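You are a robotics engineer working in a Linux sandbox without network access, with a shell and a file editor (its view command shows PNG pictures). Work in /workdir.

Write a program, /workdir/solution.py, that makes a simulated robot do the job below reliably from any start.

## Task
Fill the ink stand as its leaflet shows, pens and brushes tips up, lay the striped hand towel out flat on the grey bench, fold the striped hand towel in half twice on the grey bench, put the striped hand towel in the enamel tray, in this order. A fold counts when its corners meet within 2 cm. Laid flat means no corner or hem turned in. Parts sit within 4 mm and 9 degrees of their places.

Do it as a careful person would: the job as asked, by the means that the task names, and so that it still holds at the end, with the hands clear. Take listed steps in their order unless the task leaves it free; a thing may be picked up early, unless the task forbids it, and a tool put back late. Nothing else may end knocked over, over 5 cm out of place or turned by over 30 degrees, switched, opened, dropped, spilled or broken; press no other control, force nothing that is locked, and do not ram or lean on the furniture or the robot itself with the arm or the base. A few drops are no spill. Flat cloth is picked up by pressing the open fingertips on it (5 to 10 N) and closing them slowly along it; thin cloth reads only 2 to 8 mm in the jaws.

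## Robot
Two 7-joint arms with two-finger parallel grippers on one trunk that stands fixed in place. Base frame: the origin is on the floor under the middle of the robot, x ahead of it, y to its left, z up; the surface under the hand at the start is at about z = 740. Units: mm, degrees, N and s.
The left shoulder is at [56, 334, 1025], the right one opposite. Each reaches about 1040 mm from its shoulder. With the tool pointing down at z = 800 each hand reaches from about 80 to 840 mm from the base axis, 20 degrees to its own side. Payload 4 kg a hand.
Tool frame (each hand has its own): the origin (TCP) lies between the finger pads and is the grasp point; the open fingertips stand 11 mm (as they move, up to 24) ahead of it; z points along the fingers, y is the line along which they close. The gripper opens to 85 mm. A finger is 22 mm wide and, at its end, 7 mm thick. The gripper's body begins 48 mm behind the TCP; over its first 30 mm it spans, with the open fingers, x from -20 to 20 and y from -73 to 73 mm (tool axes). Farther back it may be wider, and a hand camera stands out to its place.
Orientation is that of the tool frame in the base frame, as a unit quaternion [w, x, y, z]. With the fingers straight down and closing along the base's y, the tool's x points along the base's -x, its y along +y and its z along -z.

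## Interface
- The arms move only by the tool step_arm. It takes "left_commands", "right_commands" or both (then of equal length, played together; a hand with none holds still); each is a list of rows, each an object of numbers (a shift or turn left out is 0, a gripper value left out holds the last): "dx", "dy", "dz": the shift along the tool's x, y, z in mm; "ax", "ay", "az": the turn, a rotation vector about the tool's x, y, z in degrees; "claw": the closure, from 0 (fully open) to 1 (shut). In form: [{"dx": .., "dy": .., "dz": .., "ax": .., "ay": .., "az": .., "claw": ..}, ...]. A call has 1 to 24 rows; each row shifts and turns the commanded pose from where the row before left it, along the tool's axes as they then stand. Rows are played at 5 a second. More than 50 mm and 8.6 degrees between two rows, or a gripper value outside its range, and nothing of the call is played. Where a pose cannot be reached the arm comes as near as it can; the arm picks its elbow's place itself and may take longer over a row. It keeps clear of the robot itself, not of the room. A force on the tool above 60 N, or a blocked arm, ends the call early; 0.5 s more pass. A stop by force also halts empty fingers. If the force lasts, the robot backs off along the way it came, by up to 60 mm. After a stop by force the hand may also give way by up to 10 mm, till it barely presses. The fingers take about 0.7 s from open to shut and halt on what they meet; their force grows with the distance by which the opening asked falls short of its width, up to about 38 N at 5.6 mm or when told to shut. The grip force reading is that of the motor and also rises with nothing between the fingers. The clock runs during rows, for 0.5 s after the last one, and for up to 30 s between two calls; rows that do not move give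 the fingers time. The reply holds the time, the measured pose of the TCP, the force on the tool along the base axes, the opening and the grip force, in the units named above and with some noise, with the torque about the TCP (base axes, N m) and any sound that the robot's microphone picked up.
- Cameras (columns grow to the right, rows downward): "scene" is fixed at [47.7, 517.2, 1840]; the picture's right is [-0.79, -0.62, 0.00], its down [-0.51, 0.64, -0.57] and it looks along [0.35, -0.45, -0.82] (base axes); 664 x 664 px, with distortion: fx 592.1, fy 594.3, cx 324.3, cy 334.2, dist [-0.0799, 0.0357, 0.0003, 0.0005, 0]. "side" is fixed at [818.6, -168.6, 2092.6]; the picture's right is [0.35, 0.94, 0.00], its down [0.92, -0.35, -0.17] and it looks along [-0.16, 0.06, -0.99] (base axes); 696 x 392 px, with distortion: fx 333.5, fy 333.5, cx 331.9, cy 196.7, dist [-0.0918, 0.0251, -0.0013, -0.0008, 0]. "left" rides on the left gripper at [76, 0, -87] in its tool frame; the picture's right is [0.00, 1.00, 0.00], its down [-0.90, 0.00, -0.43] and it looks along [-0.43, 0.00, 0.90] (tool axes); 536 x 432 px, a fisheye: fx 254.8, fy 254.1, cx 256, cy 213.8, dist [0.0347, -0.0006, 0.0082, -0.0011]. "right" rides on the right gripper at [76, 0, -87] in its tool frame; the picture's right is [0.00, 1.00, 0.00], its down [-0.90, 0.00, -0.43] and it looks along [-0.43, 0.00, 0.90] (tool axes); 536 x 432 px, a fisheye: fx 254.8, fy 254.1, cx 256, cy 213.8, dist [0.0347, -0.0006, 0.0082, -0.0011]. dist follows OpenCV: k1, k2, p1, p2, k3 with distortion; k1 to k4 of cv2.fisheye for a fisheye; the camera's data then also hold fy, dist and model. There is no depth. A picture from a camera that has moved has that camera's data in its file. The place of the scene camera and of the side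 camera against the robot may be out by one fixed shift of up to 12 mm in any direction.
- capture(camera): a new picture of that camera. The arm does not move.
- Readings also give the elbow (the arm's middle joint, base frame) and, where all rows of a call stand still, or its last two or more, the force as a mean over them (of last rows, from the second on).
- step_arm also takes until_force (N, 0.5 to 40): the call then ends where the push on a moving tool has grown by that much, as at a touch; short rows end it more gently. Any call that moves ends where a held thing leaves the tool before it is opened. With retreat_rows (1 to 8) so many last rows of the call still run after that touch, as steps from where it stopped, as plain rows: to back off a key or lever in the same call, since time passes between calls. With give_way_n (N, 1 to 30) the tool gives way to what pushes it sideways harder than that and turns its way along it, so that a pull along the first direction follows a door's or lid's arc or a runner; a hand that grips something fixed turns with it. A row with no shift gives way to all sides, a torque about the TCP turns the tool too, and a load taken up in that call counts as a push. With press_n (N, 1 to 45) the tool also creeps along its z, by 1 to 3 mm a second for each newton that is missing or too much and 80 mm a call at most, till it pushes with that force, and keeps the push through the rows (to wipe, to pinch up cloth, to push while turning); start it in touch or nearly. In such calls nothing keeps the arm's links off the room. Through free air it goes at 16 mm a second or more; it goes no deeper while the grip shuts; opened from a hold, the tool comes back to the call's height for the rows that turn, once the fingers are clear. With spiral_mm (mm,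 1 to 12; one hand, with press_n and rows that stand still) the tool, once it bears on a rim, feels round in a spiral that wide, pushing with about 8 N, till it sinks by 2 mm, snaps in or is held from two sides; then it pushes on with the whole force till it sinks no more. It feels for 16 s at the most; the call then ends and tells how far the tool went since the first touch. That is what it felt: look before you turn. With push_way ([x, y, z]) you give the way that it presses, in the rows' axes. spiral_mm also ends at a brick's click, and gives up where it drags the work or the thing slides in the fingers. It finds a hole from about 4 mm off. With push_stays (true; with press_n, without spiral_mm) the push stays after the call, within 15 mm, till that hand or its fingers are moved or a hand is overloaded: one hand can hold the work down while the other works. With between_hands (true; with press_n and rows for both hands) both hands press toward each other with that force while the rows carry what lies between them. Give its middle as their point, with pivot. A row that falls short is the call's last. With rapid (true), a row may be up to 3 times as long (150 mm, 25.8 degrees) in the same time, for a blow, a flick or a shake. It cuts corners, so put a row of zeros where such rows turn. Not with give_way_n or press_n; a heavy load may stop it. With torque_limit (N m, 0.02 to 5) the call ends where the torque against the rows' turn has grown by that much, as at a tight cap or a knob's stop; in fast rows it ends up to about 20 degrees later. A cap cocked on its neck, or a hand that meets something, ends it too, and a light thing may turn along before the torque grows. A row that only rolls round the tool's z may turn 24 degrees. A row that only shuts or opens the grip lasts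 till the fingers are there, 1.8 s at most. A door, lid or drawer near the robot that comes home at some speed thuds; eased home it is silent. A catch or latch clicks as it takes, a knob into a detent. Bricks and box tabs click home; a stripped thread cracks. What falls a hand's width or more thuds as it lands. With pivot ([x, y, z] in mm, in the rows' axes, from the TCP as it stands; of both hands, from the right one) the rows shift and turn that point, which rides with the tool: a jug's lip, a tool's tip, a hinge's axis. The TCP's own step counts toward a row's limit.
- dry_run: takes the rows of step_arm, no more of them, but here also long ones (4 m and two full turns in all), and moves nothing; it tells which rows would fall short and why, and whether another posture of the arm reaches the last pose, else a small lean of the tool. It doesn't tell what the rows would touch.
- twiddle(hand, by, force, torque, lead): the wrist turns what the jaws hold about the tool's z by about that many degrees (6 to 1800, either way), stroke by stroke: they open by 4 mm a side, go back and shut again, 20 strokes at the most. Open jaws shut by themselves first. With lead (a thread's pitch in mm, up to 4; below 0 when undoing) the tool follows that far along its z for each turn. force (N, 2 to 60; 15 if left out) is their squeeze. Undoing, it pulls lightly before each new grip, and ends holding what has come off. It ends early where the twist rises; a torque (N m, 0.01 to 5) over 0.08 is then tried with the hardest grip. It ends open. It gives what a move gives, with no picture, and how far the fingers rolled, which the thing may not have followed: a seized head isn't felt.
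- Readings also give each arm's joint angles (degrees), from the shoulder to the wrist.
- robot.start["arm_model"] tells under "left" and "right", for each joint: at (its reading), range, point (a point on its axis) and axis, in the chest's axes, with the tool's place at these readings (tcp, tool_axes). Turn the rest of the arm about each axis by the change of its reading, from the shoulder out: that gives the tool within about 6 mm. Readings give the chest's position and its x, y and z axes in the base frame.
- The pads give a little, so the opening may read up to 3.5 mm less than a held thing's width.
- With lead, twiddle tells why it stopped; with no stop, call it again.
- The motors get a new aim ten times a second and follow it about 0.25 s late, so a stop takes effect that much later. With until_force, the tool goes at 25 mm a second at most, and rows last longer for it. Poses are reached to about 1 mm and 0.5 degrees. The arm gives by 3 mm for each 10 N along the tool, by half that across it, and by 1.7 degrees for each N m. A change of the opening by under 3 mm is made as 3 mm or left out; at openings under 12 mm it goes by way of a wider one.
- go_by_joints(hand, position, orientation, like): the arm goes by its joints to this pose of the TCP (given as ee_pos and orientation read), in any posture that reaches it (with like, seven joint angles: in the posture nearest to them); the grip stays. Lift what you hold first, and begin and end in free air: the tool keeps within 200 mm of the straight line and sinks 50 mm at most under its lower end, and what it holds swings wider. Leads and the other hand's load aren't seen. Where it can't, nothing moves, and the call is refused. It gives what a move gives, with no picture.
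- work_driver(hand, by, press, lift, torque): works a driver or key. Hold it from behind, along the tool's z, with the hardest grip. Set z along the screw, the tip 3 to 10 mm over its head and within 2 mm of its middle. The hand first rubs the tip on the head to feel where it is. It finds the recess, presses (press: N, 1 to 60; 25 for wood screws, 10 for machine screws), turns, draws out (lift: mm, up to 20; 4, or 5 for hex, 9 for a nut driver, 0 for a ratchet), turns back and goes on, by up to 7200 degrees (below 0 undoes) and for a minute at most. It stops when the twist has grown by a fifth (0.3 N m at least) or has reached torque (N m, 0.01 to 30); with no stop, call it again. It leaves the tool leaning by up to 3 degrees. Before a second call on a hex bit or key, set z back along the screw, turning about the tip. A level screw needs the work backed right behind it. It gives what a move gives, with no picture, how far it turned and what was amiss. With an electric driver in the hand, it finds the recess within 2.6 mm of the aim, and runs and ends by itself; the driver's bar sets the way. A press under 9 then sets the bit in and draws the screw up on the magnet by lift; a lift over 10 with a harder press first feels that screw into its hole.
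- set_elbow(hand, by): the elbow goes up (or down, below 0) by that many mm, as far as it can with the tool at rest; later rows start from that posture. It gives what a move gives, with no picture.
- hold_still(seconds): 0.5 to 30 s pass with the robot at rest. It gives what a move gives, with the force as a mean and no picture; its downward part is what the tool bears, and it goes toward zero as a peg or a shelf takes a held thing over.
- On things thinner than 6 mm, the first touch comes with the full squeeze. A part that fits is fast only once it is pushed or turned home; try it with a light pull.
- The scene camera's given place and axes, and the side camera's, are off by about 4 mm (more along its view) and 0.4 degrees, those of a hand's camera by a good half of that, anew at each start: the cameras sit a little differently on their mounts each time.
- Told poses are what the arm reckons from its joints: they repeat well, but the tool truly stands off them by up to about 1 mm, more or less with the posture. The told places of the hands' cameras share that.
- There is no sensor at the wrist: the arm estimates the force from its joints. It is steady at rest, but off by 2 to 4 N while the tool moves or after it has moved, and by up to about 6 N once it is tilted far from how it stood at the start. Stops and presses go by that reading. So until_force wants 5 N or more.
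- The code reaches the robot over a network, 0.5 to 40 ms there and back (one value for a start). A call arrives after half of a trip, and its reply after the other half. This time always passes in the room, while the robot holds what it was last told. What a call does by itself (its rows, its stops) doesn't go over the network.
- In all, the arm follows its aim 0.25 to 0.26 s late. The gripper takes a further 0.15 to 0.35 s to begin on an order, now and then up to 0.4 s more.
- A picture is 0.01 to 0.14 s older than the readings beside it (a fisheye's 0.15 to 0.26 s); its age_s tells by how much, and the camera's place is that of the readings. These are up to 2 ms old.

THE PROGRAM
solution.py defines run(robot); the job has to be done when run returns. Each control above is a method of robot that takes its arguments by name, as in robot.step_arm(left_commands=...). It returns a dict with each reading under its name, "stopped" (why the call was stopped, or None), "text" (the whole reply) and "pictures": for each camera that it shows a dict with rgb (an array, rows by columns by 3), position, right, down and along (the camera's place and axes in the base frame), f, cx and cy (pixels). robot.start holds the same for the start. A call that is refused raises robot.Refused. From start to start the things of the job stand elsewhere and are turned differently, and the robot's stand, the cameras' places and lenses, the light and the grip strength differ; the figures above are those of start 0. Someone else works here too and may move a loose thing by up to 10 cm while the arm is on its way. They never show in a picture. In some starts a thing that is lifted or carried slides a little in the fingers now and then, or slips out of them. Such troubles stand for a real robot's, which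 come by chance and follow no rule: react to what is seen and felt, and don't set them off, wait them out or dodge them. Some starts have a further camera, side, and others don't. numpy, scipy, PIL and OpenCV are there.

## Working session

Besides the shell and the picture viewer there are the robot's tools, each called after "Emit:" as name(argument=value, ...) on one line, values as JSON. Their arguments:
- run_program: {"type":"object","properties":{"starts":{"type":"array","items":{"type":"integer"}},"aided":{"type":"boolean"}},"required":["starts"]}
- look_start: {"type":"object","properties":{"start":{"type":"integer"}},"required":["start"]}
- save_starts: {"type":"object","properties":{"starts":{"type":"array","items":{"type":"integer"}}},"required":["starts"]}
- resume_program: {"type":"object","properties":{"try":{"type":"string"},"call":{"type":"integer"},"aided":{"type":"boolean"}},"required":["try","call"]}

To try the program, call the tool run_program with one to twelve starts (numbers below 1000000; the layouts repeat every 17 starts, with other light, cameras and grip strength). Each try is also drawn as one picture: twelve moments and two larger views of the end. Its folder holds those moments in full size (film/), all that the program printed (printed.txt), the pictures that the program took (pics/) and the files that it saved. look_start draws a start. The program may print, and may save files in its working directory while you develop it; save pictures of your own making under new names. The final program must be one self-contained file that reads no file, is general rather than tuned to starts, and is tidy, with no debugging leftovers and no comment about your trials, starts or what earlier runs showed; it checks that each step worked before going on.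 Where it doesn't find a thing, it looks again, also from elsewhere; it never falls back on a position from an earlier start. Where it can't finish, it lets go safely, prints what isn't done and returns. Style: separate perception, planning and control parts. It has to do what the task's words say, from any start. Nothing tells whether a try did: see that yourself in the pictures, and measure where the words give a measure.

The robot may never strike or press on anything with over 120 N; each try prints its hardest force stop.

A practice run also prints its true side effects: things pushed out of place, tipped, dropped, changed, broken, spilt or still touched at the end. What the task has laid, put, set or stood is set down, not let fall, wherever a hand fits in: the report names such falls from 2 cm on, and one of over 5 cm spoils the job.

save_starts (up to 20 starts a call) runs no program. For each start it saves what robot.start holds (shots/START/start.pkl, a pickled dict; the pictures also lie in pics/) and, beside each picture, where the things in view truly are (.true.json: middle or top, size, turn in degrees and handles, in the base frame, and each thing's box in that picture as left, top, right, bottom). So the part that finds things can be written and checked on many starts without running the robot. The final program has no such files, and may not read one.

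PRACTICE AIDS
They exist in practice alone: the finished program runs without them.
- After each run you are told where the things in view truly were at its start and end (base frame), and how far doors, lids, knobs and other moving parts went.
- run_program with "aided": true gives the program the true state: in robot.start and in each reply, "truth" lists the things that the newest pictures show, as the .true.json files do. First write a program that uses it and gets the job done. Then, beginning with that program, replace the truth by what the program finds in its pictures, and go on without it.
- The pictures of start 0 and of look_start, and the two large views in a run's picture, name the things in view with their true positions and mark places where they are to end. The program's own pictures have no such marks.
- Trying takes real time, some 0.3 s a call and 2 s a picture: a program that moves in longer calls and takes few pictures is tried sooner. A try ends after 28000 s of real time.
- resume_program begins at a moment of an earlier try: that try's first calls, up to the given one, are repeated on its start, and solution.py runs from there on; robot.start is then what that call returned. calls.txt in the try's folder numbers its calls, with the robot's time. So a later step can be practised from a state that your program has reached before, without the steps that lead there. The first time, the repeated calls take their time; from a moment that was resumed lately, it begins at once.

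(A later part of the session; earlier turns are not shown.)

```bash
cd /workdir; cat src/a_head.py src/b4_towel.py src/b3_scene.py src/d_hands.py src/e1_work.py
```

```text
"""Fill the ink stand, then flatten the towel, fold it twice and put it in the tray.

The file has four parts: geometry, perception (pictures to poses), planning (poses to
hand poses) and control (the arms, and the steps of the job with their checks).
Units are mm, degrees and N, in the robot's base frame.
"""
from dataclasses import dataclass, field

import cv2
import numpy as np
from scipy import ndimage
from scipy.optimize import least_squares, minimize
from scipy.spatial.transform import Rotation

# --------------------------------------------------------------------------------------
# Geometry
# --------------------------------------------------------------------------------------

BENCH_Z = 740.0
HANDS = ("left", "right")
SIDE = {"left": 1.0, "right": -1.0}
CAMERA_MOUNT = np.array([76.0, 0.0, -87.0])
FINGER_REACH = 24.0
UP = np.array([0.0, 0.0, 1.0])


def unit(vector):
    vector = np.asarray(vector, float)
    return vector / (np.linalg.norm(vector) + 1e-12)


def heading(vector):
    return float(np.degrees(np.arctan2(vector[1], vector[0])))


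def angle_between(a, b):
    return float(np.degrees(np.arccos(np.clip(unit(a) @ unit(b), -1.0, 1.0))))


def way(angle):
    """The level unit vector with this heading."""
    return np.array([np.cos(np.radians(angle)), np.sin(np.radians(angle))])


def wrap(angle, period=360.0, middle=0.0):
    return (angle - middle + period / 2) % period - period / 2 + middle


def turn(vector):
    """The matrix of a rotation vector given in degrees."""
    return Rotation.from_rotvec(vector, degrees=True).as_matrix()


def turn_z(angle):
    return turn([0.0, 0.0, angle])


def at(xy, z):
    return np.array([xy[0], xy[1], z], float)


def distance(a, b):
    """Level distance between two points."""
    return float(np.hypot(a[0] - b[0], a[1] - b[1]))


def tool_axes(facing, lean=(0.0, 0.0)):
    """Tool axes with the camera at heading `facing` and the wrist leaning towards `lean`."""
    return turn([-lean[1], lean[0], 0.0]) @ turn_z(facing) @ np.diag([1.0, -1.0, -1.0])


def facing_and_lean(hand, axes):
    """The inverse of tool_axes, with the facing inside the range of that hand's wrist."""
    back = -axes[:, 2]
    lean = unit(back[:2]) * np.degrees(np.arccos(np.clip(back[2], -1.0, 1.0)))
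    facing = heading(turn([lean[1], -lean[0], 0.0]) @ axes[:, 0])
    return np.array([wrap(facing, middle=-45.0 * SIDE[hand]), *lean])


@dataclass
class Pose:
    """A frame: of a tool, or of a thing."""
    point: np.ndarray
    axes: np.ndarray

    def place(self, local):
        return np.asarray(local, float) @ self.axes.T + self.point

    def local(self, points):
        return (np.asarray(points, float) - self.point) @ self.axes

    def shifted(self, shift):
        return Pose(self.point + np.asarray(shift, float), self.axes)

    def at_height(self, z):
        return Pose(at(self.point, z), self.axes)

    @property
    def yaw(self):
        return heading(self.axes[:, 0])



# --------------------------------------------------------------------------------------
# Perception: the towel
# --------------------------------------------------------------------------------------

TOWEL_LENGTH, TOWEL_WIDTH = 354.0, 256.0
STRIPE_PERIOD, STRIPE_WIDTH = 44.4, 8.0
CLOTH_Z = BENCH_Z + 1.5


@dataclass
class Corner:
    """A corner of the towel with the ways of its two hems. Stripes run along the short hem; at one end one lies on it."""
    point: np.ndarray
    long: np.ndarray
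    short: np.ndarray
    striped: bool
    score: float
    height: float = 0.0
    free: float = 0.0

    def inside(self, along_long, along_short):
        return self.point + self.long * along_long + self.short * along_short


def grid(first, second):
    return np.stack(np.meshgrid(first, second), -1).reshape(-1, 2).astype(float)


class Cloth:
    """The towel as it shows in one view, seen from above at the level where it lies."""

    def __init__(self, view, scene, middle, level=CLOTH_Z, tray=False):
        self.view = view
        self.plan = plan = Plan([view], middle - [240.0, 330.0], middle + [240.0, 330.0], level, 1.0)
        light, red, blue = np.moveaxis(plan.tones, -1, 0)
        self.stripe = np.clip((blue - red - 0.08) / 0.3, 0.0, 1.0) * (red < 0.0) * (blue + red < 0.2)
        cream = np.maximum((red - blue - 0.03) / 0.08, (light - 0.06) / 0.14) * (red < 0.14) * (blue > -0.17) * (light > -0.7)
        self.cover = np.clip(np.maximum(cream, 2.0 * self.stripe), 0.0, 1.0)
        other = ~plan.seen | (plan.xy[..., 0] < scene.front - 14.0)
        if scene.tray is not None and not tray:
            other |= plan.inside(footprint(scene.tray, TRAY_SIZE + 16.0))
        if scene.stand is not None:
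            other |= plan.inside(footprint(scene.stand, STAND_SIZE + 2.0))
        other |= scene.resample(scene.behind, plan)
        pieces = blobs(opened(closed((self.cover > 0.5) & ~other, 3), 3), 2500)
        self.mask = max(pieces, key=lambda piece: self.stripe[piece].sum(), default=np.zeros_like(other))
        self.mask = ndimage.binary_fill_holes(self.mask)
        self.cover = np.where(shrunk(self.mask, 3), 1.0, self.cover * grown(self.mask, 4)).astype(np.float32)
        self.hidden = grown(other, 2)

    @property
    def area(self):
        return self.plan.area(self.mask)

    def covers(self, points):
        return bool((self.plan.values(self.mask, points) > 0.5).all())

    def outline(self):
        contours, _ = cv2.findContours(self.mask.astype(np.uint8), cv2.RETR_EXTERNAL, cv2.CHAIN_APPROX_NONE)
        return self.plan.points(max(contours, key=len)[:, 0]) if contours else np.zeros((0, 2))

    def tips(self):
        """Points a little inside the ends that stick out farthest, and last the middle."""
        core = self.plan.xy[shrunk(self.mask, 13)]
        if len(core) == 0:
            return []
        middle, tips = core.mean(0), []
        ends = [core[np.argmax(core @ way(angle))] for angle in range(0, 360, 15)]
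        for end in sorted(ends, key=lambda end: -distance(end, middle)):
            if all(distance(end, tip) > 50.0 for tip in tips):
                tips.append(end)
        return tips + [core[np.linalg.norm(core - middle, axis=1).argmin()]]

    def corner_scores(self, points, longs, shorts, striped):
        """How well bare bench, cloth and stripes lie around each of these would-be corners, from 0 to 1."""
        def mean(image, offsets):
            return self.plan.values(image, points[:, None] + offsets[:, :1] * longs[:, None] + offsets[:, 1:] * shorts[:, None]).mean(1)

        along, across = np.arange(2.0, 31.0, 4.0), np.arange(4.0, 27.0, 5.0)
        first = 0.0 if striped else STRIPE_PERIOD - STRIPE_WIDTH
        bare = 1.0 - np.maximum(self.cover, 0.5 * self.hidden)
        score = mean(bare, grid(along, [-2.5, -6.0])) * mean(bare, grid([-2.5, -6.0], along))
        score *= mean(self.cover, grid(along, [2.0, 5.0])) * mean(self.cover, grid([2.0, 5.0], along))
        score *= 1.0 - mean(self.stripe, grid(np.arange(13.0 if striped else 4.0, 31.0, 3.0), across))
        return score * (0.35 + 0.65 * mean(self.stripe, grid([first + 2.5, first + 5.5], across)))

    def free_hem(self, corner):
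        """How far from a corner its short hem runs along bare bench, with no other layer over it."""
        along = np.arange(6.0, 80.0, 2.0)
        first = 0.0 if corner.striped else STRIPE_PERIOD - STRIPE_WIDTH

        def most(image, offsets):
            return np.max([self.plan.values(image, corner.inside(offset, along[:, None])) for offset in offsets], 0)

        clear = (most(1.0 - self.cover, (-4.0, -8.0, -12.0)) > 0.5) & (most(self.stripe, first + np.arange(-6.0, 15.0, 3.0)) > 0.4)
        return float(along[np.argmin(np.r_[clear[:-1], False])])

    def best_corner(self, point, inward, reach, swing, kinds):
        """The likeliest corner near a point, with its bisector near the heading `inward`."""
        best = None
        for step, turn_step in ((2.0, 5.0), (0.7, 1.7)):
            steps, angles = np.arange(-reach, reach + 0.1, step), inward + np.arange(-swing, swing + 0.1, turn_step)
            points = np.repeat(point + grid(steps, steps), len(angles), 0)
            angles = np.tile(angles, len(steps) ** 2)
            for striped, sense in kinds:
                longs, shorts = way(angles - 45.0 * sense).T, way(angles + 45.0 * sense).T
                scores = self.corner_scores(points, longs, shorts, striped)
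                index = scores.argmax()
                if best is None or scores[index] > best.score:
                    best = Corner(points[index], longs[index], shorts[index], striped, float(scores[index]))
            point, inward, reach, swing, kinds = best.point, heading(best.long + best.short), 1.4, 3.4, [kind_of(best)]
        return best

    def corners(self, least=0.25):
        """The corners that lie free on the bench, the clearest first."""
        outline, found = self.outline(), []
        before, after = np.roll(outline, 16, 0) - outline, np.roll(outline, -16, 0) - outline
        bend = (before * after).sum(1) / (np.linalg.norm(before, axis=1) * np.linalg.norm(after, axis=1) + 1e-6)
        convex = self.plan.values(self.mask, outline + (before + after) / 4) > 0.5 if len(outline) else []
        for index in np.flatnonzero((bend > -0.62) & (bend == ndimage.maximum_filter1d(bend, 21, mode="wrap")) & convex):
            inward = heading(unit(before[index]) + unit(after[index]))
            corner = self.best_corner(outline[index] - way(inward), inward, 6.0, 20.0, [(striped, sense) for striped in (True, False) for sense in (1, -1)])
            if corner.score > least and all(distance(corner.point, other.point) > 12.0 for other in found):
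                found.append(corner)
        return sorted(found, key=lambda corner: -corner.score)


def kind_of(corner):
    return corner.striped, int(np.sign(wrap(heading(corner.short) - heading(corner.long))))


def seen_twice(first, second, corner):
    """The corner where two views agree on it: one that stands off the bench shows at different places in them."""
    near, far = first.view.camera.point, second.view.camera.point
    best = None
    for height in np.arange(0.0, 56.0, 5.0):
        point = near + (at(corner.point, CLOTH_Z) - near) * (1.0 - height / (near[2] - CLOTH_Z))
        shown = far + (point - far) * (far[2] - CLOTH_Z) / (far[2] - point[2])
        other = second.best_corner(shown[:2], heading(corner.long + corner.short), 2.0, 5.0, [kind_of(corner)])
        if best is None or other.score > best.score:
            best = other
    rays = np.array([near - at(corner.point, CLOTH_Z), far - at(best.point, CLOTH_Z)])
    slopes = rays[:, :2] / rays[:, 2:]
    height = float(np.clip((best.point - corner.point) @ (slopes[0] - slopes[1]) / np.sum((slopes[0] - slopes[1]) ** 2), 0.0, 60.0))
    point = corner.point + slopes[0] * height if height > 9.0 else (corner.point + best.point) / 2
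    return Corner(point, corner.long, corner.short, corner.striped, (corner.score + best.score) / 2, height, first.free_hem(corner))


def flat_frame(cloth, corners):
    """The frame of the towel (x along its stripes) if all four corners lie out and nothing is turned in; else None."""
    corners = [corner for corner in corners if corner.score > 0.55 and corner.height < 12.0][:4]
    if len(corners) < 4 or cloth.area < 0.95 * TOWEL_LENGTH * TOWEL_WIDTH:
        return None
    points = np.array([corner.point for corner in corners])
    middle, angle, _, _ = cloth.plan.rectangle(cloth.mask)
    frame = level_frame(points.mean(0), BENCH_Z, wrap(angle - 90.0, 180.0))
    local = frame.local(np.c_[points, np.zeros(4)])[:, :2]
    return frame if np.abs(np.abs(local) - [TOWEL_WIDTH / 2, TOWEL_LENGTH / 2]).max() < 8.0 else None


def corner_merit(corner):
    """How sure a pinch there is to take this corner and nothing else."""
    return corner.score + min(corner.free, 50.0) / 100.0
@dataclass
class Scene:
    """What is known of the bench: from a survey, and from closer looks since."""
    plan: Plan
    bench: np.ndarray
    bare: np.ndarray
    front: float
    leaflet: Pose
    behind: np.ndarray
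    stand: Pose
    board: Pose
    board_size: np.ndarray
    tray: Pose
    towel: np.ndarray = None
    spots: dict = field(default_factory=dict)
    seated: set = field(default_factory=set)

    def resample(self, mask, plan):
        return self.plan.values(mask, plan.xy) > 0.5

    def furniture(self, plan, tray=True):
        """Mask in another plan of all that cannot be the towel on the bench."""
        mask = ~self.resample(self.bench & ~self.behind, plan)
        if self.board is not None:
            mask |= plan.inside(footprint(self.board, self.board_size + 4.0)) & ~coloured(plan, "stripe") & (plan.tones[..., 2] < -0.15)
        if tray and self.tray is not None:
            mask |= plan.inside(footprint(self.tray, TRAY_SIZE + 14.0))
        return mask

    def floor_under(self, xy):
        for frame, size, z in ((self.stand, STAND_SIZE, STAND_TOP), (self.board, self.board_size, BOARD_TOP), (self.tray, TRAY_SIZE, TRAY_FLOOR)):
            if frame is not None and (np.abs(frame.local(at(xy, 0.0))[:2]) < size / 2).all():
                return z
        return BENCH_Z

    def towel_middle(self):
        return None if self.towel is None else self.plan.xy[self.towel].mean(0)

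    def towel_seen(self, cloth):
        """Where the towel lay before, the bench is bare now."""
        if self.towel is not None:
            self.bare |= grown(self.towel, 8) & self.bench
        mask = cloth.plan.values(cloth.mask, self.plan.xy) > 0.5
        self.towel = mask if mask.any() else None

    def seat_of(self, part, turned=0.0):
        return level_frame(self.stand.place(at(part.seat, 0.0)), SEAT_Z, self.stand.yaw + turned)


SURVEY_LOW, SURVEY_HIGH = (150.0, -860.0), (1000.0, 580.0)


def read_scene(views, seated):
    """Make a Scene from views that cover the bench."""
    plan = Plan(views, SURVEY_LOW, SURVEY_HIGH, BENCH_Z + 20.0, 2.0)
    ground = Plan(views, SURVEY_LOW, SURVEY_HIGH, BENCH_Z, 2.0)
    top = blobs(opened(closed(coloured(ground, "bench"), 2), 6), 1)[0]
    bench = hull_of(top)
    middle = np.abs(ground.xy[0, :, 1] - np.median(ground.xy[top][:, 1])) < 300.0
    front = float(np.median(ground.xy[top[:, middle].argmax(0), 0, 0]))
    bench &= ground.xy[..., 0] >= front
    leaflet, behind = find_leaflet(plan)
    board, board_size = find_board(plan)
    shaded = (np.abs(plan.tones[..., 1:]) < 0.06).all(-1) & (plan.tones[..., 0] < 0.15) & (plan.tones[..., 0] > -0.4)
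    scene = Scene(plan, bench, closed(shaded & plan.seen, 3) & bench, front, leaflet, behind, find_stand(plan, behind),
                  board, board_size, find_tray(plan, behind | ~grown(bench, 20)), seated=seated)
    scene.towel = find_towel(plan, scene.furniture(plan))
    for part in PARTS:
        if part not in seated:
            scene.spots[part] = loose_spots(part, views, scene, SURVEY_LOW, SURVEY_HIGH)
    return scene


def loose_spots(part, views, scene, low, high):
    """Places on the bench where a part may be; those on the stand or the towel come last."""
    spots = part_spots(part, views, low, high, lambda plan: ~scene.resample(shrunk(scene.bench, 5) & ~scene.behind, plan))
    inner = shrunk(scene.towel, 8) if scene.towel is not None else np.zeros_like(scene.bench)

    def doubt(spot):
        return (scene.floor_under(spot) == STAND_TOP) + float(scene.plan.values(inner, spot))

    return sorted(spots, key=doubt)


def shows_seated(view, scene, part):
    """Whether the part shows where its seat would put it."""
    seat = scene.seat_of(part)
    if part.shape is POT:
        found = fit_pot([view], seat.point[:2], (SEAT_Z,))
        return found is not None and distance(found.point, seat.point) < 5.0
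    points = np.outer(np.arange(60.0, 101.0, 4.0), UP) if part.shape is PEN else ring_points(6.0, BOTTLE.height)
    pixels = view.project(seat.place(points))
    light, red, blue = view.sample(view.tones, pixels).T
    if part.colour == "black":
        return bool(np.mean((np.abs(red - 0.03) < 0.1) & (light < 0.0)) > 0.7)
    return bool(view.sample(grown(coloured(view, part.colour), 1).astype(np.float32), pixels).mean() > 0.6)


# --------------------------------------------------------------------------------------
# Control: the arms
# --------------------------------------------------------------------------------------

class Hands:
    """Plays paths of tool poses on the arms and keeps track of the commanded poses."""

    ROWS_PER_CALL = 24

    def __init__(self, robot):
        self.robot = robot
        self.reading = robot.start
        self.arms = {hand: Arm(robot.start, hand) for hand in HANDS}
        self.aim = {hand: self.pose(hand) for hand in HANDS}

    def pose(self, hand):
        w, x, y, z = self.reading[hand + "_orientation"]
        return Pose(np.array(self.reading[hand + "_ee_pos"], float), Rotation.from_quat([x, y, z, w]).as_matrix())

    def joints(self, hand):
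        return np.array(self.reading[hand + "_joint angles"], float)

    def opening(self, hand):
        return float(self.reading[hand + "_gripper_width"])

    def force(self, hand):
        return np.array(self.reading[hand + "_wrist_force"], float)

    def picture(self, camera):
        return self.robot.capture(camera=camera)["pictures"][camera]

    def rest(self, seconds=0.5):
        self.reading = {**self.reading, **self.robot.hold_still(seconds=seconds)}

    def forget_press(self, hands):
        """After a press the commanded pose is not known; in free air it is the measured one."""
        for hand in hands:
            self.aim[hand] = Pose(self.pose(hand).point, self.aim[hand].axes)

    def swing(self, hand, goal, joints):
        """Go by the joints into a posture, in as many parts as keep each near a straight line."""
        arm, first = self.arms[hand], self.joints(hand)
        bulge = np.linalg.norm(arm.links((first + joints) / 2)[0].point - (self.aim[hand].point + goal.point) / 2)
        parts = 1 + int(np.sqrt(bulge / 95.0))
        for part in range(1, parts + 1):
            like = first + (joints - first) * part / parts
            pose = goal if part == parts else arm.links(like)[0]
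            x, y, z, w = Rotation.from_matrix(pose.axes).as_quat().tolist()
            try:
                reply = self.robot.go_by_joints(hand=hand, position=pose.point.tolist(), orientation=[w, x, y, z], like=like.tolist())
            except self.robot.Refused:
                continue
            self.reading = {**self.reading, **reply}
            self.aim[hand] = self.pose(hand)
            if reply["stopped"]:
                return

    def play(self, paths, openings=None, **options):
        """Play one pose per row for each hand in `paths`; return why it stopped, or None."""
        length = len(next(iter(paths.values())))
        for first in range(0, length, self.ROWS_PER_CALL):
            commands = {}
            for hand, path in paths.items():
                rows = []
                for index in range(first, min(length, first + self.ROWS_PER_CALL)):
                    last, pose = self.aim[hand], path[index]
                    swing = Rotation.from_matrix(last.axes.T @ pose.axes).as_rotvec(degrees=True)
                    row = dict(zip(("dx", "dy", "dz", "ax", "ay", "az"), map(float, [*last.local(pose.point), *swing])))
                    if openings is not None:
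                        row["claw"] = float(np.clip(1.0 - openings[index] / 85.0, 0.0, 1.0))
                    rows.append(row)
                    self.aim[hand] = pose
                commands[hand + "_commands"] = rows
            self.reading = self.robot.step_arm(**commands, **options)
            stopped = self.reading["stopped"] or ("out of reach" if "out of reach" in self.reading["text"] else None)
            for hand in paths:
                if stopped:
                    self.aim[hand] = self.pose(hand)
                elif "press_n" in options:
                    self.aim[hand] = Pose(self.pose(hand).point, self.aim[hand].axes)
            if stopped:
                return stopped
        return None

    def follow(self, routes, step=45.0, opening=None, **options):
        """Go through waypoints in straight lines; the hands pass theirs at the same time."""
        paths = {hand: [] for hand in routes}
        last = dict(self.aim)
        for waypoints in zip(*routes.values()):
            goals = dict(zip(routes, waypoints))
            rows = max(rows_needed(hand, last[hand], goals[hand], step) for hand in routes)
            for hand in routes:
                paths[hand] += line_of(hand, last[hand], goals[hand], rows)
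            last.update(goals)
        length = len(next(iter(paths.values())))
        return self.play(paths, None if opening is None else [opening] * length, **options)

    def move(self, hand, *waypoints, **options):
        return self.follow({hand: waypoints}, **options)

    def stay(self, hands, rows, opening=None, **options):
        paths = {hand: [self.aim[hand]] * rows for hand in hands}
        return self.play(paths, None if opening is None else [opening] * rows, **options)


class Unfinished(Exception):
    """A step of the job could not be done."""


class Worker:
    """Looking and moving about over the bench, for all steps of the job."""

    PARKED = {"left": Pose(np.array([380.0, 490.0, 1080.0]), tool_axes(-20.0)),
              "right": Pose(np.array([420.0, -390.0, 1080.0]), tool_axes(15.0))}

    def __init__(self, robot):
        self.hands = Hands(robot)
        self.mount_error = {hand: np.zeros(6) for hand in HANDS}
        self.bench_tone = {hand: None for hand in HANDS}
        self.scene = None

    def look(self, hand):
        """A picture is a little older than its readings, so the arm first comes to rest."""
        hands = self.hands
        hands.rest()
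        view = View(hands.picture(hand), hands.pose(hand), hands.opening(hand), self.mount_error[hand], self.bench_tone[hand])
        if self.bench_tone[hand] is None:
            self.bench_tone[hand] = view.bench_tone
        return view

    def reach(self, hand, goal, relief, load=None, opening=None, then=()):
        """Go up as far as the things on the way ask for, across, and down; tell whether the hand arrived.

        Where that, or the poses to come in `then`, would strain the arm, it crosses by its joints into a better posture.
        """
        hands, arm, start = self.hands, self.hands.arms[hand], self.hands.aim[hand]
        points = hand_points(85.0) if load is None else np.vstack([hand_points(40.0), load])
        level = crossing_level(hand, start, goal, relief, points)
        waypoints = [pose.at_height(level) for pose in (start, goal) if pose.point[2] < level] + [goal]
        strain = arm.strain(hands.joints(hand), path_through(hand, [start, *waypoints, *then]), relief.wall)
        route = swing_route(hand, arm, hands.joints(hand), start, [goal, *then], level, relief, points) if strain > 0.0 else None
        if strain > 0: note("strain", hand, strain, route and route[3], route and route[2])
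        if route is not None and route[3] < strain - 2.0:
            leaving, arrival, joints, _ = route
            if leaving.point[2] > start.point[2] + 1.0:
                hands.move(hand, leaving)
            hands.swing(hand, arrival, joints)
            if distance(hands.aim[hand].point, goal.point) < 10.0 and angle_between(hands.aim[hand].axes[:, 2], goal.axes[:, 2]) < 5.0:
                waypoints = [goal]
            else:
                waypoints = [hands.aim[hand].at_height(max(level, hands.aim[hand].point[2])), goal.at_height(max(level, goal.point[2])), goal]
        if len(waypoints) > 1 and strain > 0.0 and hands.move(hand, *waypoints[:-1], opening=opening):
            return False
        return hands.move(hand, *waypoints[-1 if strain > 0.0 else 0:], opening=opening) is None

    def make_way_for(self, hand, relief):
        other = "left" if hand == "right" else "right"
        if np.linalg.norm(self.hands.aim[other].point - self.PARKED[other].point) > 20.0:
            self.reach(other, self.PARKED[other], relief)

    def travel(self, hand, goal, relief, load=None, opening=None, then=()):
        """Move one hand with the other out of its way."""
        self.make_way_for(hand, relief)
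        return self.reach(hand, goal, relief, load, opening, then)

    def look_down(self, hand, point, height, relief, **options):
        pose = viewpoint(hand, relief, point, height, **options)
        if pose is None:
            return None
        load = options.get("load")
        self.travel(hand, pose, relief, load, opening=85.0 if load is None else None)
        return self.look(hand)

    def survey(self, aside=0.0):
        """Look over the whole bench from three places; `aside` shifts them for another try."""
        relief = Relief(self.scene)
        left, right, middle = (camera_above(hand, (x + 0.4 * aside, y + aside), 440.0, 0.0, 15.0)
                               for hand, x, y in (("left", 480.0, 280.0), ("right", 480.0, -350.0), ("right", 490.0, -70.0)))
        self.reach("right", right, relief, opening=85.0)
        self.reach("left", left, relief, opening=85.0)
        views = [self.look("left"), self.look("right")]
        self.travel("right", middle, relief)
        views.append(self.look("right"))
        self.scene = read_scene(views, self.scene.seated if self.scene else set())
        return self.scene

    def pinch(self, tools, opening, inward=None):
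        """Press the open fingertips on the cloth and close them slowly; tell whether every hand has hold of it.

        `inward` gives for each hand a level shift, made while the jaws close.
        """
        hands, rows = self.hands, int(opening / 6.0) + 1
        hands.follow({hand: [tool] for hand, tool in tools.items()}, until_force=10.0)
        hands.stay(tools, 5, press_n=9.0)
        shares = np.arange(1, rows + 1) / rows
        paths = {hand: [hands.aim[hand].shifted(at(inward[hand], 0.0) * share if inward else 0.0) for share in shares] for hand in tools}
        hands.play(paths, opening * (1.0 - shares), press_n=9.0)
        if max(hands.opening(hand) for hand in tools) > 4.5:
            hands.stay(tools, 4, opening=0.0, press_n=3.0)
        hands.follow({hand: [hands.aim[hand].shifted(UP * 12.0)] for hand in tools})
        hands.forget_press(tools)
        return all(0.5 < hands.opening(hand) < 18.0 for hand in tools)
```

Emit:
run_program(starts=[11,28,45,12,29,46,15,32,49,63], aided=true)

```text
start 11: the program ran to its end; ended at 83 s after 40 calls; force stops 0; side effects: studio towel is still touched; picture: runs/023_start11/film.png
truly, at the start (base frame, mm): ink stand middle [573.0, -140.0, 753.0], turned -103.0 degrees; black ink bottle middle [708.0, 122.0, 767.0], turned 176.0 degrees; red ink bottle middle [535.0, 140.0, 776.0], turned -122.0 degrees; blue ink bottle middle [587.0, 68.0, 767.0], turned 63.0 degrees; rinsing pot middle [325.0, 352.0, 766.0], turned -106.0 degrees; green dip pen middle [350.0, 214.0, 764.0], turned 0.0 degrees; orange dip pen middle [264.0, 214.0, 764.0], turned 0.0 degrees; purple ink brush middle [393.0, 214.0, 764.0], turned 0.0 degrees; yellow ink brush middle [307.0, 214.0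, 764.0], turned 0.0 degrees; striped hand towel middle [353.0, -84.0, 760.0], its own corners [[292.0, -169.0, 742.0], [297.0, -38.0, 741.0], [370.0, -78.0, 821.0], [424.0, -144.0, 741.0]], 26% lying open; grey bench top [586.0, -116.0, 740.0], turned -90.0 degrees; towel tray top [357.0, -412.0, 744.0], turned -80.0 degrees; pen board middle [396.0, 214.0, 749.0], turned -90.0 degrees; enamel tray middle [357.0, -412.0, 752.0], turned -80.0 degrees; ink stand leaflet middle [799.0, -137.0, 873.0], turned -101.0 degrees
truly, at the end (base frame, mm): ink stand middle [573.0, -140.0, 753.0], turned -103.0 degrees; black ink bottle middle [708.0, 122.0, 767.0], turned 176.0 degrees; red ink bottle middle [535.0, 140.0, 776.0], turned -122.0 degrees; blue ink bottle middle [587.0, 68.0, 767.0], turned 63.0 degrees; rinsing pot middle [325.0, 352.0, 766.0], turned -106.0 degrees; green dip pen middle [350.0, 214.0, 764.0], turned 0.0 degrees; orange dip pen middle [264.0, 214.0, 764.0], turned 0.0 degrees; purple ink brush middle [393.0, 214.0, 764.0], turned 0.0 degrees; yellow ink brush middle [307.0, 214.0, 764.0], turned 0.0 degrees; striped hand towel middle [323.0, -94.0, 959.0], its own corners [[320.0, -313.0, 1029.0], [284.0, -12.0, 853.0], [321.0, 104.0, 1007.0], [382.0, -172.0, 830.0]], 28% lying open; grey bench top [586.0, -116.0, 740.0], turned -90.0 degrees; towel tray top [357.0, -412.0, 744.0], turned -80.0 degrees; enamel tray middle [357.0, -412.0, 752.0], turned -80.0 degrees; pen board middle [396.0, 214.0, 749.0], turned -90.0 degrees

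start 28: the program ran to its end; ended at 53 s after 25 calls; force stops 0; side effects: studio towel is still touched; picture: runs/023_start28/film.png
truly, at the start (base frame, mm): ink stand middle [573.0, -140.0, 753.0], turned -103.0 degrees; black ink bottle middle [708.0, 122.0, 767.0], turned 176.0 degrees; red ink bottle middle [535.0, 140.0, 776.0], turned -122.0 degrees; blue ink bottle middle [587.0, 68.0, 767.0], turned 63.0 degrees; rinsing pot middle [325.0, 352.0, 766.0], turned -106.0 degrees; green dip pen middle [350.0, 214.0, 764.0], turned 0.0 degrees; orange dip pen middle [264.0, 214.0, 764.0], turned 0.0 degrees; purple ink brush middle [393.0, 214.0, 764.0], turned 0.0 degrees; yellow ink brush middle [307.0, 214.0, 764.0], turned 0.0 degrees; striped hand towel middle [353.0, -84.0, 760.0], its own corners [[292.0, -169.0, 742.0], [297.0, -38.0, 741.0], [370.0, -78.0, 821.0], [424.0, -144.0, 741.0]], 26% lying open; grey bench top [586.0, -116.0, 740.0], turned -90.0 degrees; towel tray top [357.0, -412.0, 744.0], turned -80.0 degrees; ink stand leaflet middle [799.0, -137.0, 873.0], turned -101.0 degrees; pen board middle [396.0, 214.0, 749.0], turned -90.0 degrees
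truly, at the end (base frame, mm): ink stand middle [573.0, -140.0, 753.0], turned -103.0 degrees; black ink bottle middle [708.0, 122.0, 767.0], turned 176.0 degrees; red ink bottle middle [535.0, 140.0, 776.0], turned -122.0 degrees; blue ink bottle middle [587.0, 68.0, 767.0], turned 63.0 degrees; rinsing pot middle [325.0, 352.0, 766.0], turned -106.0 degrees; green dip pen middle [350.0, 214.0, 764.0], turned 0.0 degrees; orange dip pen middle [264.0, 214.0, 764.0], turned 0.0 degrees; purple ink brush middle [393.0, 214.0, 764.0], turned 0.0 degrees; yellow ink brush middle [307.0, 214.0, 764.0], turned 0.0 degrees; striped hand towel middle [327.0, 178.0, 1054.0], its own corners [[319.0, 106.0, 1195.0], [296.0, 171.0, 932.0], [338.0, 265.0, 875.0], [298.0, 156.0, 1016.0]], 16% lying open; grey bench top [586.0, -116.0, 740.0], turned -90.0 degrees; towel tray top [357.0, -412.0, 744.0], turned -80.0 degrees; pen board middle [396.0, 214.0, 749.0], turned -90.0 degrees

start 45: the program ran to its end; ended at 90 s after 45 calls; force stops 0; side effects: studio towel is still touched; picture: runs/023_start45/film.png
truly, at the start (base frame, mm): ink stand middle [573.0, -140.0, 753.0], turned -103.0 degrees; black ink bottle middle [708.0, 122.0, 767.0], turned 176.0 degrees; red ink bottle middle [535.0, 140.0, 776.0], turned -122.0 degrees; blue ink bottle middle [587.0, 68.0, 767.0], turned 63.0 degrees; rinsing pot middle [325.0, 352.0, 766.0], turned -106.0 degrees; green dip pen middle [350.0, 214.0, 764.0], turned 0.0 degrees; orange dip pen middle [264.0, 214.0, 764.0], turned 0.0 degrees; purple ink brush middle [393.0, 214.0, 764.0], turned 0.0 degrees; yellow ink brush middle [307.0, 214.0, 764.0], turned 0.0 degrees; striped hand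 towel middle [353.0, -84.0, 760.0], its own corners [[292.0, -169.0, 742.0], [297.0, -38.0, 741.0], [370.0, -78.0, 821.0], [424.0, -144.0, 741.0]], 26% lying open; grey bench top [586.0, -116.0, 740.0], turned -90.0 degrees; towel tray top [357.0, -412.0, 744.0], turned -80.0 degrees; pen board middle [396.0, 214.0, 749.0], turned -90.0 degrees; ink stand leaflet middle [799.0, -137.0, 873.0], turned -101.0 degrees
truly, at the end (base frame, mm): ink stand middle [573.0, -140.0, 753.0], turned -103.0 degrees; black ink bottle middle [708.0, 122.0, 767.0], turned 176.0 degrees; red ink bottle middle [535.0, 140.0, 776.0], turned -122.0 degrees; blue ink bottle middle [587.0, 68.0, 767.0], turned 63.0 degrees; rinsing pot middle [325.0, 352.0, 766.0], turned -106.0 degrees; green dip pen middle [350.0, 214.0, 764.0], turned 0.0 degrees; orange dip pen middle [264.0, 214.0, 764.0], turned 0.0 degrees; purple ink brush middle [393.0, 214.0, 764.0], turned 0.0 degrees; yellow ink brush middle [307.0, 214.0, 764.0], turned 0.0 degrees; striped hand towel middle [329.0, -106.0, 974.0], its own corners [[321.0, -307.0, 1018.0], [276.0, -38.0, 872.0], [326.0, 99.0, 1010.0], [360.0, -181.0, 836.0]], 19% lying open; grey bench top [586.0, -116.0, 740.0], turned -90.0 degrees; towel tray top [357.0, -412.0, 744.0], turned -80.0 degrees; enamel tray middle [357.0, -412.0, 752.0], turned -80.0 degrees; pen board middle [396.0, 214.0, 749.0], turned -90.0 degrees

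start 12: the program ran to its end; ended at 90 s after 40 calls; force stops 0; side effects: studio towel is still touched; picture: runs/023_start12/film.png
truly, at the start (base frame, mm): ink stand middle [623.0, -165.0, 753.0], turned -69.0 degrees; black ink bottle middle [591.0, 140.0, 776.0], turned 116.0 degrees; red ink bottle middle [540.0, 236.0, 776.0], turned -74.0 degrees; blue ink bottle middle [592.0, -7.0, 767.0], turned -11.0 degrees; rinsing pot middle [654.0, 29.0, 766.0], turned 82.0 degrees; green dip pen middle [400.0, 164.0, 764.0], turned 0.0 degrees; orange dip pen middle [314.0, 164.0, 764.0], turned 0.0 degrees; purple ink brush middle [443.0, 164.0, 764.0], turned 0.0 degrees; yellow ink brush middle [357.0, 164.0, 764.0], turned 0.0 degrees; striped hand towel middle [462.0, -104.0, 760.0], its own corners [[391.0, -171.0, 741.0], [400.0, -34.0, 741.0], [478.0, -16.0, 762.0], [503.0, -235.0, 742.0]], 33% lying open; grey bench top [636.0, -166.0, 740.0], turned -90.0 degrees; towel tray top [419.0, -461.0, 744.0], turned -103.0 degrees; pen board middle [446.0, 164.0, 749.0], turned -90.0 degrees; enamel tray middle [419.0, -461.0, 752.0], turned -103.0 degrees; ink stand leaflet middle [844.0, -142.0, 873.0], turned -94.0 degrees
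truly, at the end (base frame, mm): ink stand middle [623.0, -165.0, 753.0], turned -69.0 degrees; black ink bottle middle [591.0, 140.0, 776.0], turned 116.0 degrees; red ink bottle middle [540.0, 236.0, 776.0], turned -74.0 degrees; blue ink bottle middle [592.0, -7.0, 767.0], turned -11.0 degrees; rinsing pot middle [654.0, 29.0, 766.0], turned 82.0 degrees; green dip pen middle [400.0, 164.0, 764.0], turned 0.0 degrees; orange dip pen middle [314.0, 164.0, 764.0], turned 0.0 degrees; purple ink brush middle [443.0, 164.0, 764.0], turned 0.0 degrees; yellow ink brush middle [357.0, 164.0, 764.0], turned 0.0 degrees; striped hand towel middle [363.0, -152.0, 978.0], its own corners [[385.0, -280.0, 903.0], [349.0, 44.0, 1013.0], [361.0, -52.0, 840.0], [369.0, -341.0, 1009.0]], 21% lying open; grey bench top [636.0, -166.0, 740.0], turned -90.0 degrees; towel tray top [419.0, -461.0, 744.0], turned -103.0 degrees; enamel tray middle [419.0, -461.0, 752.0], turned -103.0 degrees; pen board middle [446.0, 164.0, 749.0], turned -90.0 degrees

start 29: the program ran to its end; ended at 60 s after 23 calls; force stops 0; side effects: studio towel is still touched; picture: runs/023_start29/film.png
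truly, at the start (base frame, mm): ink stand middle [623.0, -165.0, 753.0], turned -69.0 degrees; black ink bottle middle [591.0, 140.0, 776.0], turned 116.0 degrees; red ink bottle middle [540.0, 236.0, 776.0], turned -74.0 degrees; blue ink bottle middle [592.0, -7.0, 767.0], turned -11.0 degrees; rinsing pot middle [654.0, 29.0, 766.0], turned 82.0 degrees; green dip pen middle [400.0, 164.0, 764.0], turned 0.0 degrees; orange dip pen middle [314.0, 164.0, 764.0], turned 0.0 degrees; purple ink brush middle [443.0, 164.0, 764.0], turned 0.0 degrees; yellow ink brush middle [357.0, 164.0, 764.0], turned 0.0 degrees; striped hand towel middle [462.0, -104.0, 760.0], its own corners [[391.0, -171.0, 741.0], [400.0, -34.0, 741.0], [478.0, -16.0, 762.0], [504.0, -235.0, 742.0]], 33% lying open; grey bench top [636.0, -166.0, 740.0], turned -90.0 degrees; towel tray top [420.0, -460.0, 744.0], turned -103.0 degrees; pen board middle [446.0, 164.0, 749.0], turned -90.0 degrees
truly, at the end (base frame, mm): ink stand middle [623.0, -165.0, 753.0], turned -69.0 degrees; black ink bottle middle [591.0, 140.0, 776.0], turned 116.0 degrees; red ink bottle middle [540.0, 236.0, 776.0], turned -74.0 degrees; blue ink bottle middle [592.0, -7.0, 767.0], turned -11.0 degrees; rinsing pot middle [654.0, 29.0, 766.0], turned 82.0 degrees; green dip pen middle [400.0, 164.0, 764.0], turned 0.0 degrees; orange dip pen middle [314.0, 164.0, 764.0], turned 0.0 degrees; purple ink brush middle [443.0, 164.0, 764.0], turned 0.0 degrees; yellow ink brush middle [357.0, 164.0, 764.0], turned 0.0 degrees; striped hand towel middle [395.0, 87.0, 1034.0], its own corners [[413.0, 111.0, 1009.0], [379.0, 137.0, 841.0], [403.0, 87.0, 910.0], [390.0, 43.0, 1182.0]], 17% lying open; grey bench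 top [636.0, -166.0, 740.0], turned -90.0 degrees; towel tray top [420.0, -460.0, 744.0], turned -103.0 degrees

start 46: the program ran to its end; ended at 90 s after 40 calls; force stops 0; side effects: studio towel is still touched; picture: runs/023_start46/film.png
truly, at the start (base frame, mm): ink stand middle [623.0, -165.0, 753.0], turned -69.0 degrees; black ink bottle middle [591.0, 140.0, 776.0], turned 116.0 degrees; red ink bottle middle [540.0, 236.0, 776.0], turned -74.0 degrees; blue ink bottle middle [592.0, -7.0, 767.0], turned -11.0 degrees; rinsing pot middle [654.0, 29.0, 766.0], turned 82.0 degrees; green dip pen middle [400.0, 164.0, 764.0], turned 0.0 degrees; orange dip pen middle [314.0, 164.0, 764.0], turned 0.0 degrees; purple ink brush middle [443.0, 164.0, 764.0], turned 0.0 degrees; yellow ink brush middle [357.0, 164.0, 764.0], turned 0.0 degrees; striped hand towel middle [462.0, -104.0, 760.0], its own corners [[391.0, -171.0, 741.0], [400.0, -34.0, 741.0], [478.0, -16.0, 762.0], [503.0, -235.0, 742.0]], 33% lying open; grey bench top [636.0, -166.0, 740.0], turned -90.0 degrees; towel tray top [419.0, -461.0, 744.0], turned -103.0 degrees; pen board middle [446.0, 164.0, 749.0], turned -90.0 degrees; ink stand leaflet middle [844.0, -142.0, 873.0], turned -94.0 degrees; enamel tray middle [419.0, -461.0, 752.0], turned -103.0 degrees
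truly, at the end (base frame, mm): ink stand middle [623.0, -165.0, 753.0], turned -69.0 degrees; black ink bottle middle [591.0, 140.0, 776.0], turned 116.0 degrees; red ink bottle middle [540.0, 236.0, 776.0], turned -74.0 degrees; blue ink bottle middle [592.0, -7.0, 767.0], turned -11.0 degrees; rinsing pot middle [654.0, 29.0, 766.0], turned 82.0 degrees; green dip pen middle [400.0, 164.0, 764.0], turned 0.0 degrees; orange dip pen middle [314.0, 164.0, 764.0], turned 0.0 degrees; purple ink brush middle [443.0, 164.0, 764.0], turned 0.0 degrees; yellow ink brush middle [357.0, 164.0, 764.0], turned 0.0 degrees; striped hand towel middle [353.0, -146.0, 969.0], its own corners [[311.0, -242.0, 853.0], [357.0, 50.0, 1013.0], [312.0, -50.0, 852.0], [366.0, -338.0, 1007.0]], 23% lying open; grey bench top [636.0, -166.0, 740.0], turned -90.0 degrees; towel tray top [419.0, -461.0, 744.0], turned -103.0 degrees; enamel tray middle [419.0, -461.0, 752.0], turned -103.0 degrees; pen board middle [446.0, 164.0, 749.0], turned -90.0 degrees

start 15: the program ran to its end; ended at 78 s after 39 calls; force stops 0; side effects: studio towel is still touched; picture: runs/023_start15/film.png
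truly, at the start (base frame, mm): ink stand middle [677.0, -92.0, 753.0], turned -103.0 degrees; black ink bottle middle [648.0, 216.0, 776.0], turned -166.0 degrees; red ink bottle middle [654.0, 301.0, 776.0], turned 132.0 degrees; blue ink bottle middle [670.0, 128.0, 767.0], turned 129.0 degrees; rinsing pot middle [595.0, 82.0, 766.0], turned 118.0 degrees; green dip pen middle [452.0, 270.0, 764.0], turned -1.0 degrees; orange dip pen middle [366.0, 270.0, 764.0], turned -1.0 degrees; purple ink brush middle [495.0, 269.0, 764.0], turned -1.0 degrees; yellow ink brush middle [409.0, 270.0, 764.0], turned -1.0 degrees; striped hand towel middle [549.0, -81.0, 761.0], its own corners [[499.0, -171.0, 743.0], [492.0, -28.0, 741.0], [521.0, -72.0, 787.0], [620.0, -167.0, 778.0]], 26% lying open; grey bench top [686.0, -66.0, 740.0], turned -90.0 degrees; towel tray top [484.0, -349.0, 744.0], turned -89.0 degrees; pen board middle [498.0, 269.0, 749.0], turned -91.0 degrees; enamel tray middle [484.0, -349.0, 752.0], turned -89.0 degrees
truly, at the end (base frame, mm): ink stand middle [677.0, -92.0, 753.0], turned -103.0 degrees; black ink bottle middle [648.0, 216.0, 776.0], turned -166.0 degrees; red ink bottle middle [654.0, 301.0, 776.0], turned 132.0 degrees; blue ink bottle middle [670.0, 128.0, 767.0], turned 129.0 degrees; rinsing pot middle [595.0, 82.0, 766.0], turned 118.0 degrees; green dip pen middle [452.0, 270.0, 764.0], turned -1.0 degrees; orange dip pen middle [366.0, 270.0, 764.0], turned -1.0 degrees; purple ink brush middle [495.0, 269.0, 764.0], turned -1.0 degrees; yellow ink brush middle [409.0, 270.0, 764.0], turned -1.0 degrees; striped hand towel middle [411.0, -13.0, 965.0], its own corners [[426.0, -215.0, 1026.0], [386.0, 83.0, 884.0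], [421.0, 64.0, 1035.0], [371.0, -113.0, 837.0]], 20% lying open; grey bench top [686.0, -66.0, 740.0], turned -90.0 degrees; towel tray top [484.0, -349.0, 744.0], turned -89.0 degrees; enamel tray middle [484.0, -349.0, 752.0], turned -89.0 degrees; pen board middle [498.0, 269.0, 749.0], turned -91.0 degrees

start 32: the program ran to its end; ended at 50 s after 23 calls; force stops 0; side effects: studio towel is still touched; picture: runs/023_start32/film.png
truly, at the start (base frame, mm): ink stand middle [677.0, -92.0, 753.0], turned -103.0 degrees; black ink bottle middle [648.0, 216.0, 776.0], turned -166.0 degrees; red ink bottle middle [654.0, 301.0, 776.0], turned 132.0 degrees; blue ink bottle middle [670.0, 128.0, 767.0], turned 129.0 degrees; rinsing pot middle [595.0, 82.0, 766.0], turned 118.0 degrees; green dip pen middle [452.0, 270.0, 764.0], turned -1.0 degrees; orange dip pen middle [366.0, 270.0, 764.0], turned -1.0 degrees; purple ink brush middle [495.0, 269.0, 764.0], turned -1.0 degrees; yellow ink brush middle [409.0, 270.0, 764.0], turned -1.0 degrees; striped hand towel middle [549.0, -81.0, 761.0], its own corners [[499.0, -171.0, 743.0], [492.0, -28.0, 741.0], [521.0, -72.0, 787.0], [620.0, -167.0, 778.0]], 26% lying open; grey bench top [686.0, -66.0, 740.0], turned -90.0 degrees; towel tray top [484.0, -349.0, 744.0], turned -89.0 degrees; pen board middle [498.0, 269.0, 749.0], turned -91.0 degrees; enamel tray middle [484.0, -349.0, 752.0], turned -89.0 degrees
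truly, at the end (base frame, mm): ink stand middle [677.0, -92.0, 753.0], turned -103.0 degrees; black ink bottle middle [648.0, 216.0, 776.0], turned -166.0 degrees; red ink bottle middle [654.0, 301.0, 776.0], turned 132.0 degrees; blue ink bottle middle [670.0, 128.0, 767.0], turned 129.0 degrees; rinsing pot middle [595.0, 82.0, 766.0], turned 118.0 degrees; green dip pen middle [452.0, 270.0, 764.0], turned -1.0 degrees; orange dip pen middle [366.0, 270.0, 764.0], turned -1.0 degrees; purple ink brush middle [495.0, 269.0, 764.0], turned -1.0 degrees; yellow ink brush middle [409.0, 270.0, 764.0], turned -1.0 degrees; striped hand towel middle [437.0, 188.0, 1033.0], its own corners [[431.0, 138.0, 1197.0], [397.0, 212.0, 917.0], [490.0, 189.0, 1004.0], [345.0, 181.0, 1005.0]], 12% lying open; grey bench top [686.0, -66.0, 740.0], turned -90.0 degrees; towel tray top [484.0, -349.0, 744.0], turned -89.0 degrees; pen board middle [498.0, 269.0, 749.0], turned -91.0 degrees

start 49: the program ran to its end; ended at 92 s after 43 calls; force stops 0; side effects: studio towel is still touched; picture: runs/023_start49/film.png
truly, at the start (base frame, mm): ink stand middle [677.0, -92.0, 753.0], turned -103.0 degrees; black ink bottle middle [648.0, 216.0, 776.0], turned -166.0 degrees; red ink bottle middle [654.0, 301.0, 776.0], turned 132.0 degrees; blue ink bottle middle [670.0, 128.0, 767.0], turned 129.0 degrees; rinsing pot middle [595.0, 82.0, 766.0], turned 118.0 degrees; green dip pen middle [452.0, 270.0, 764.0], turned -1.0 degrees; orange dip pen middle [366.0, 270.0, 764.0], turned -1.0 degrees; purple ink brush middle [495.0, 269.0, 764.0], turned -1.0 degrees; yellow ink brush middle [409.0, 270.0, 764.0], turned -1.0 degrees; striped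 hand towel middle [549.0, -81.0, 761.0], its own corners [[499.0, -171.0, 743.0], [492.0, -28.0, 741.0], [521.0, -72.0, 787.0], [620.0, -167.0, 778.0]], 26% lying open; grey bench top [686.0, -66.0, 740.0], turned -90.0 degrees; towel tray top [484.0, -349.0, 744.0], turned -89.0 degrees; pen board middle [498.0, 269.0, 749.0], turned -91.0 degrees; enamel tray middle [484.0, -349.0, 752.0], turned -89.0 degrees
truly, at the end (base frame, mm): ink stand middle [677.0, -92.0, 753.0], turned -103.0 degrees; black ink bottle middle [648.0, 216.0, 776.0], turned -166.0 degrees; red ink bottle middle [654.0, 301.0, 776.0], turned 132.0 degrees; blue ink bottle middle [670.0, 128.0, 767.0], turned 129.0 degrees; rinsing pot middle [595.0, 82.0, 766.0], turned 118.0 degrees; green dip pen middle [452.0, 270.0, 764.0], turned -1.0 degrees; orange dip pen middle [366.0, 270.0, 764.0], turned -1.0 degrees; purple ink brush middle [495.0, 269.0, 764.0], turned -1.0 degrees; yellow ink brush middle [409.0, 270.0, 764.0], turned -1.0 degrees; striped hand towel middle [419.0, -38.0, 963.0], its own corners [[423.0, -245.0, 1026.0], [422.0, 45.0, 850.0], [423.0, 168.0, 1023.0], [431.0, -127.0, 830.0]], 16% lying open; grey bench top [686.0, -66.0, 740.0], turned -90.0 degrees; towel tray top [484.0, -349.0, 744.0], turned -89.0 degrees; enamel tray middle [484.0, -349.0, 752.0], turned -89.0 degrees; pen board middle [498.0, 269.0, 749.0], turned -91.0 degrees

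start 63: the program ran to its end; ended at 58 s after 25 calls; force stops 0; side effects: studio towel is still touched; picture: runs/023_start63/film.png
truly, at the start (base frame, mm): ink stand middle [623.0, -165.0, 753.0], turned -69.0 degrees; black ink bottle middle [591.0, 140.0, 776.0], turned 116.0 degrees; red ink bottle middle [540.0, 236.0, 776.0], turned -74.0 degrees; blue ink bottle middle [592.0, -7.0, 767.0], turned -11.0 degrees; rinsing pot middle [654.0, 29.0, 766.0], turned 82.0 degrees; green dip pen middle [400.0, 164.0, 764.0], turned 0.0 degrees; orange dip pen middle [314.0, 164.0, 764.0], turned 0.0 degrees; purple ink brush middle [443.0, 164.0, 764.0], turned 0.0 degrees; yellow ink brush middle [357.0, 164.0, 764.0], turned 0.0 degrees; striped hand towel middle [462.0, -104.0, 760.0], its own corners [[391.0, -171.0, 741.0], [400.0, -34.0, 741.0], [478.0, -16.0, 762.0], [504.0, -235.0, 742.0]], 33% lying open; grey bench top [636.0, -166.0, 740.0], turned -90.0 degrees; towel tray top [420.0, -460.0, 744.0], turned -103.0 degrees; pen board middle [446.0, 164.0, 749.0], turned -90.0 degrees; enamel tray middle [420.0, -460.0, 752.0], turned -103.0 degrees; ink stand leaflet middle [844.0, -142.0, 873.0], turned -94.0 degrees
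truly, at the end (base frame, mm): ink stand middle [623.0, -165.0, 753.0], turned -69.0 degrees; black ink bottle middle [591.0, 140.0, 776.0], turned 116.0 degrees; red ink bottle middle [540.0, 236.0, 776.0], turned -74.0 degrees; blue ink bottle middle [592.0, -7.0, 767.0], turned -11.0 degrees; rinsing pot middle [654.0, 29.0, 766.0], turned 82.0 degrees; green dip pen middle [400.0, 164.0, 764.0], turned 0.0 degrees; orange dip pen middle [314.0, 164.0, 764.0], turned 0.0 degrees; purple ink brush middle [443.0, 164.0, 764.0], turned 0.0 degrees; yellow ink brush middle [357.0, 164.0, 764.0], turned 0.0 degrees; striped hand towel middle [393.0, 76.0, 1039.0], its own corners [[370.0, 104.0, 1008.0], [383.0, 113.0, 845.0], [438.0, 9.0, 921.0], [390.0, 38.0, 1183.0]], 15% lying open; grey bench top [636.0, -166.0, 740.0], turned -90.0 degrees; towel tray top [420.0, -460.0, 744.0], turned -103.0 degrees
```

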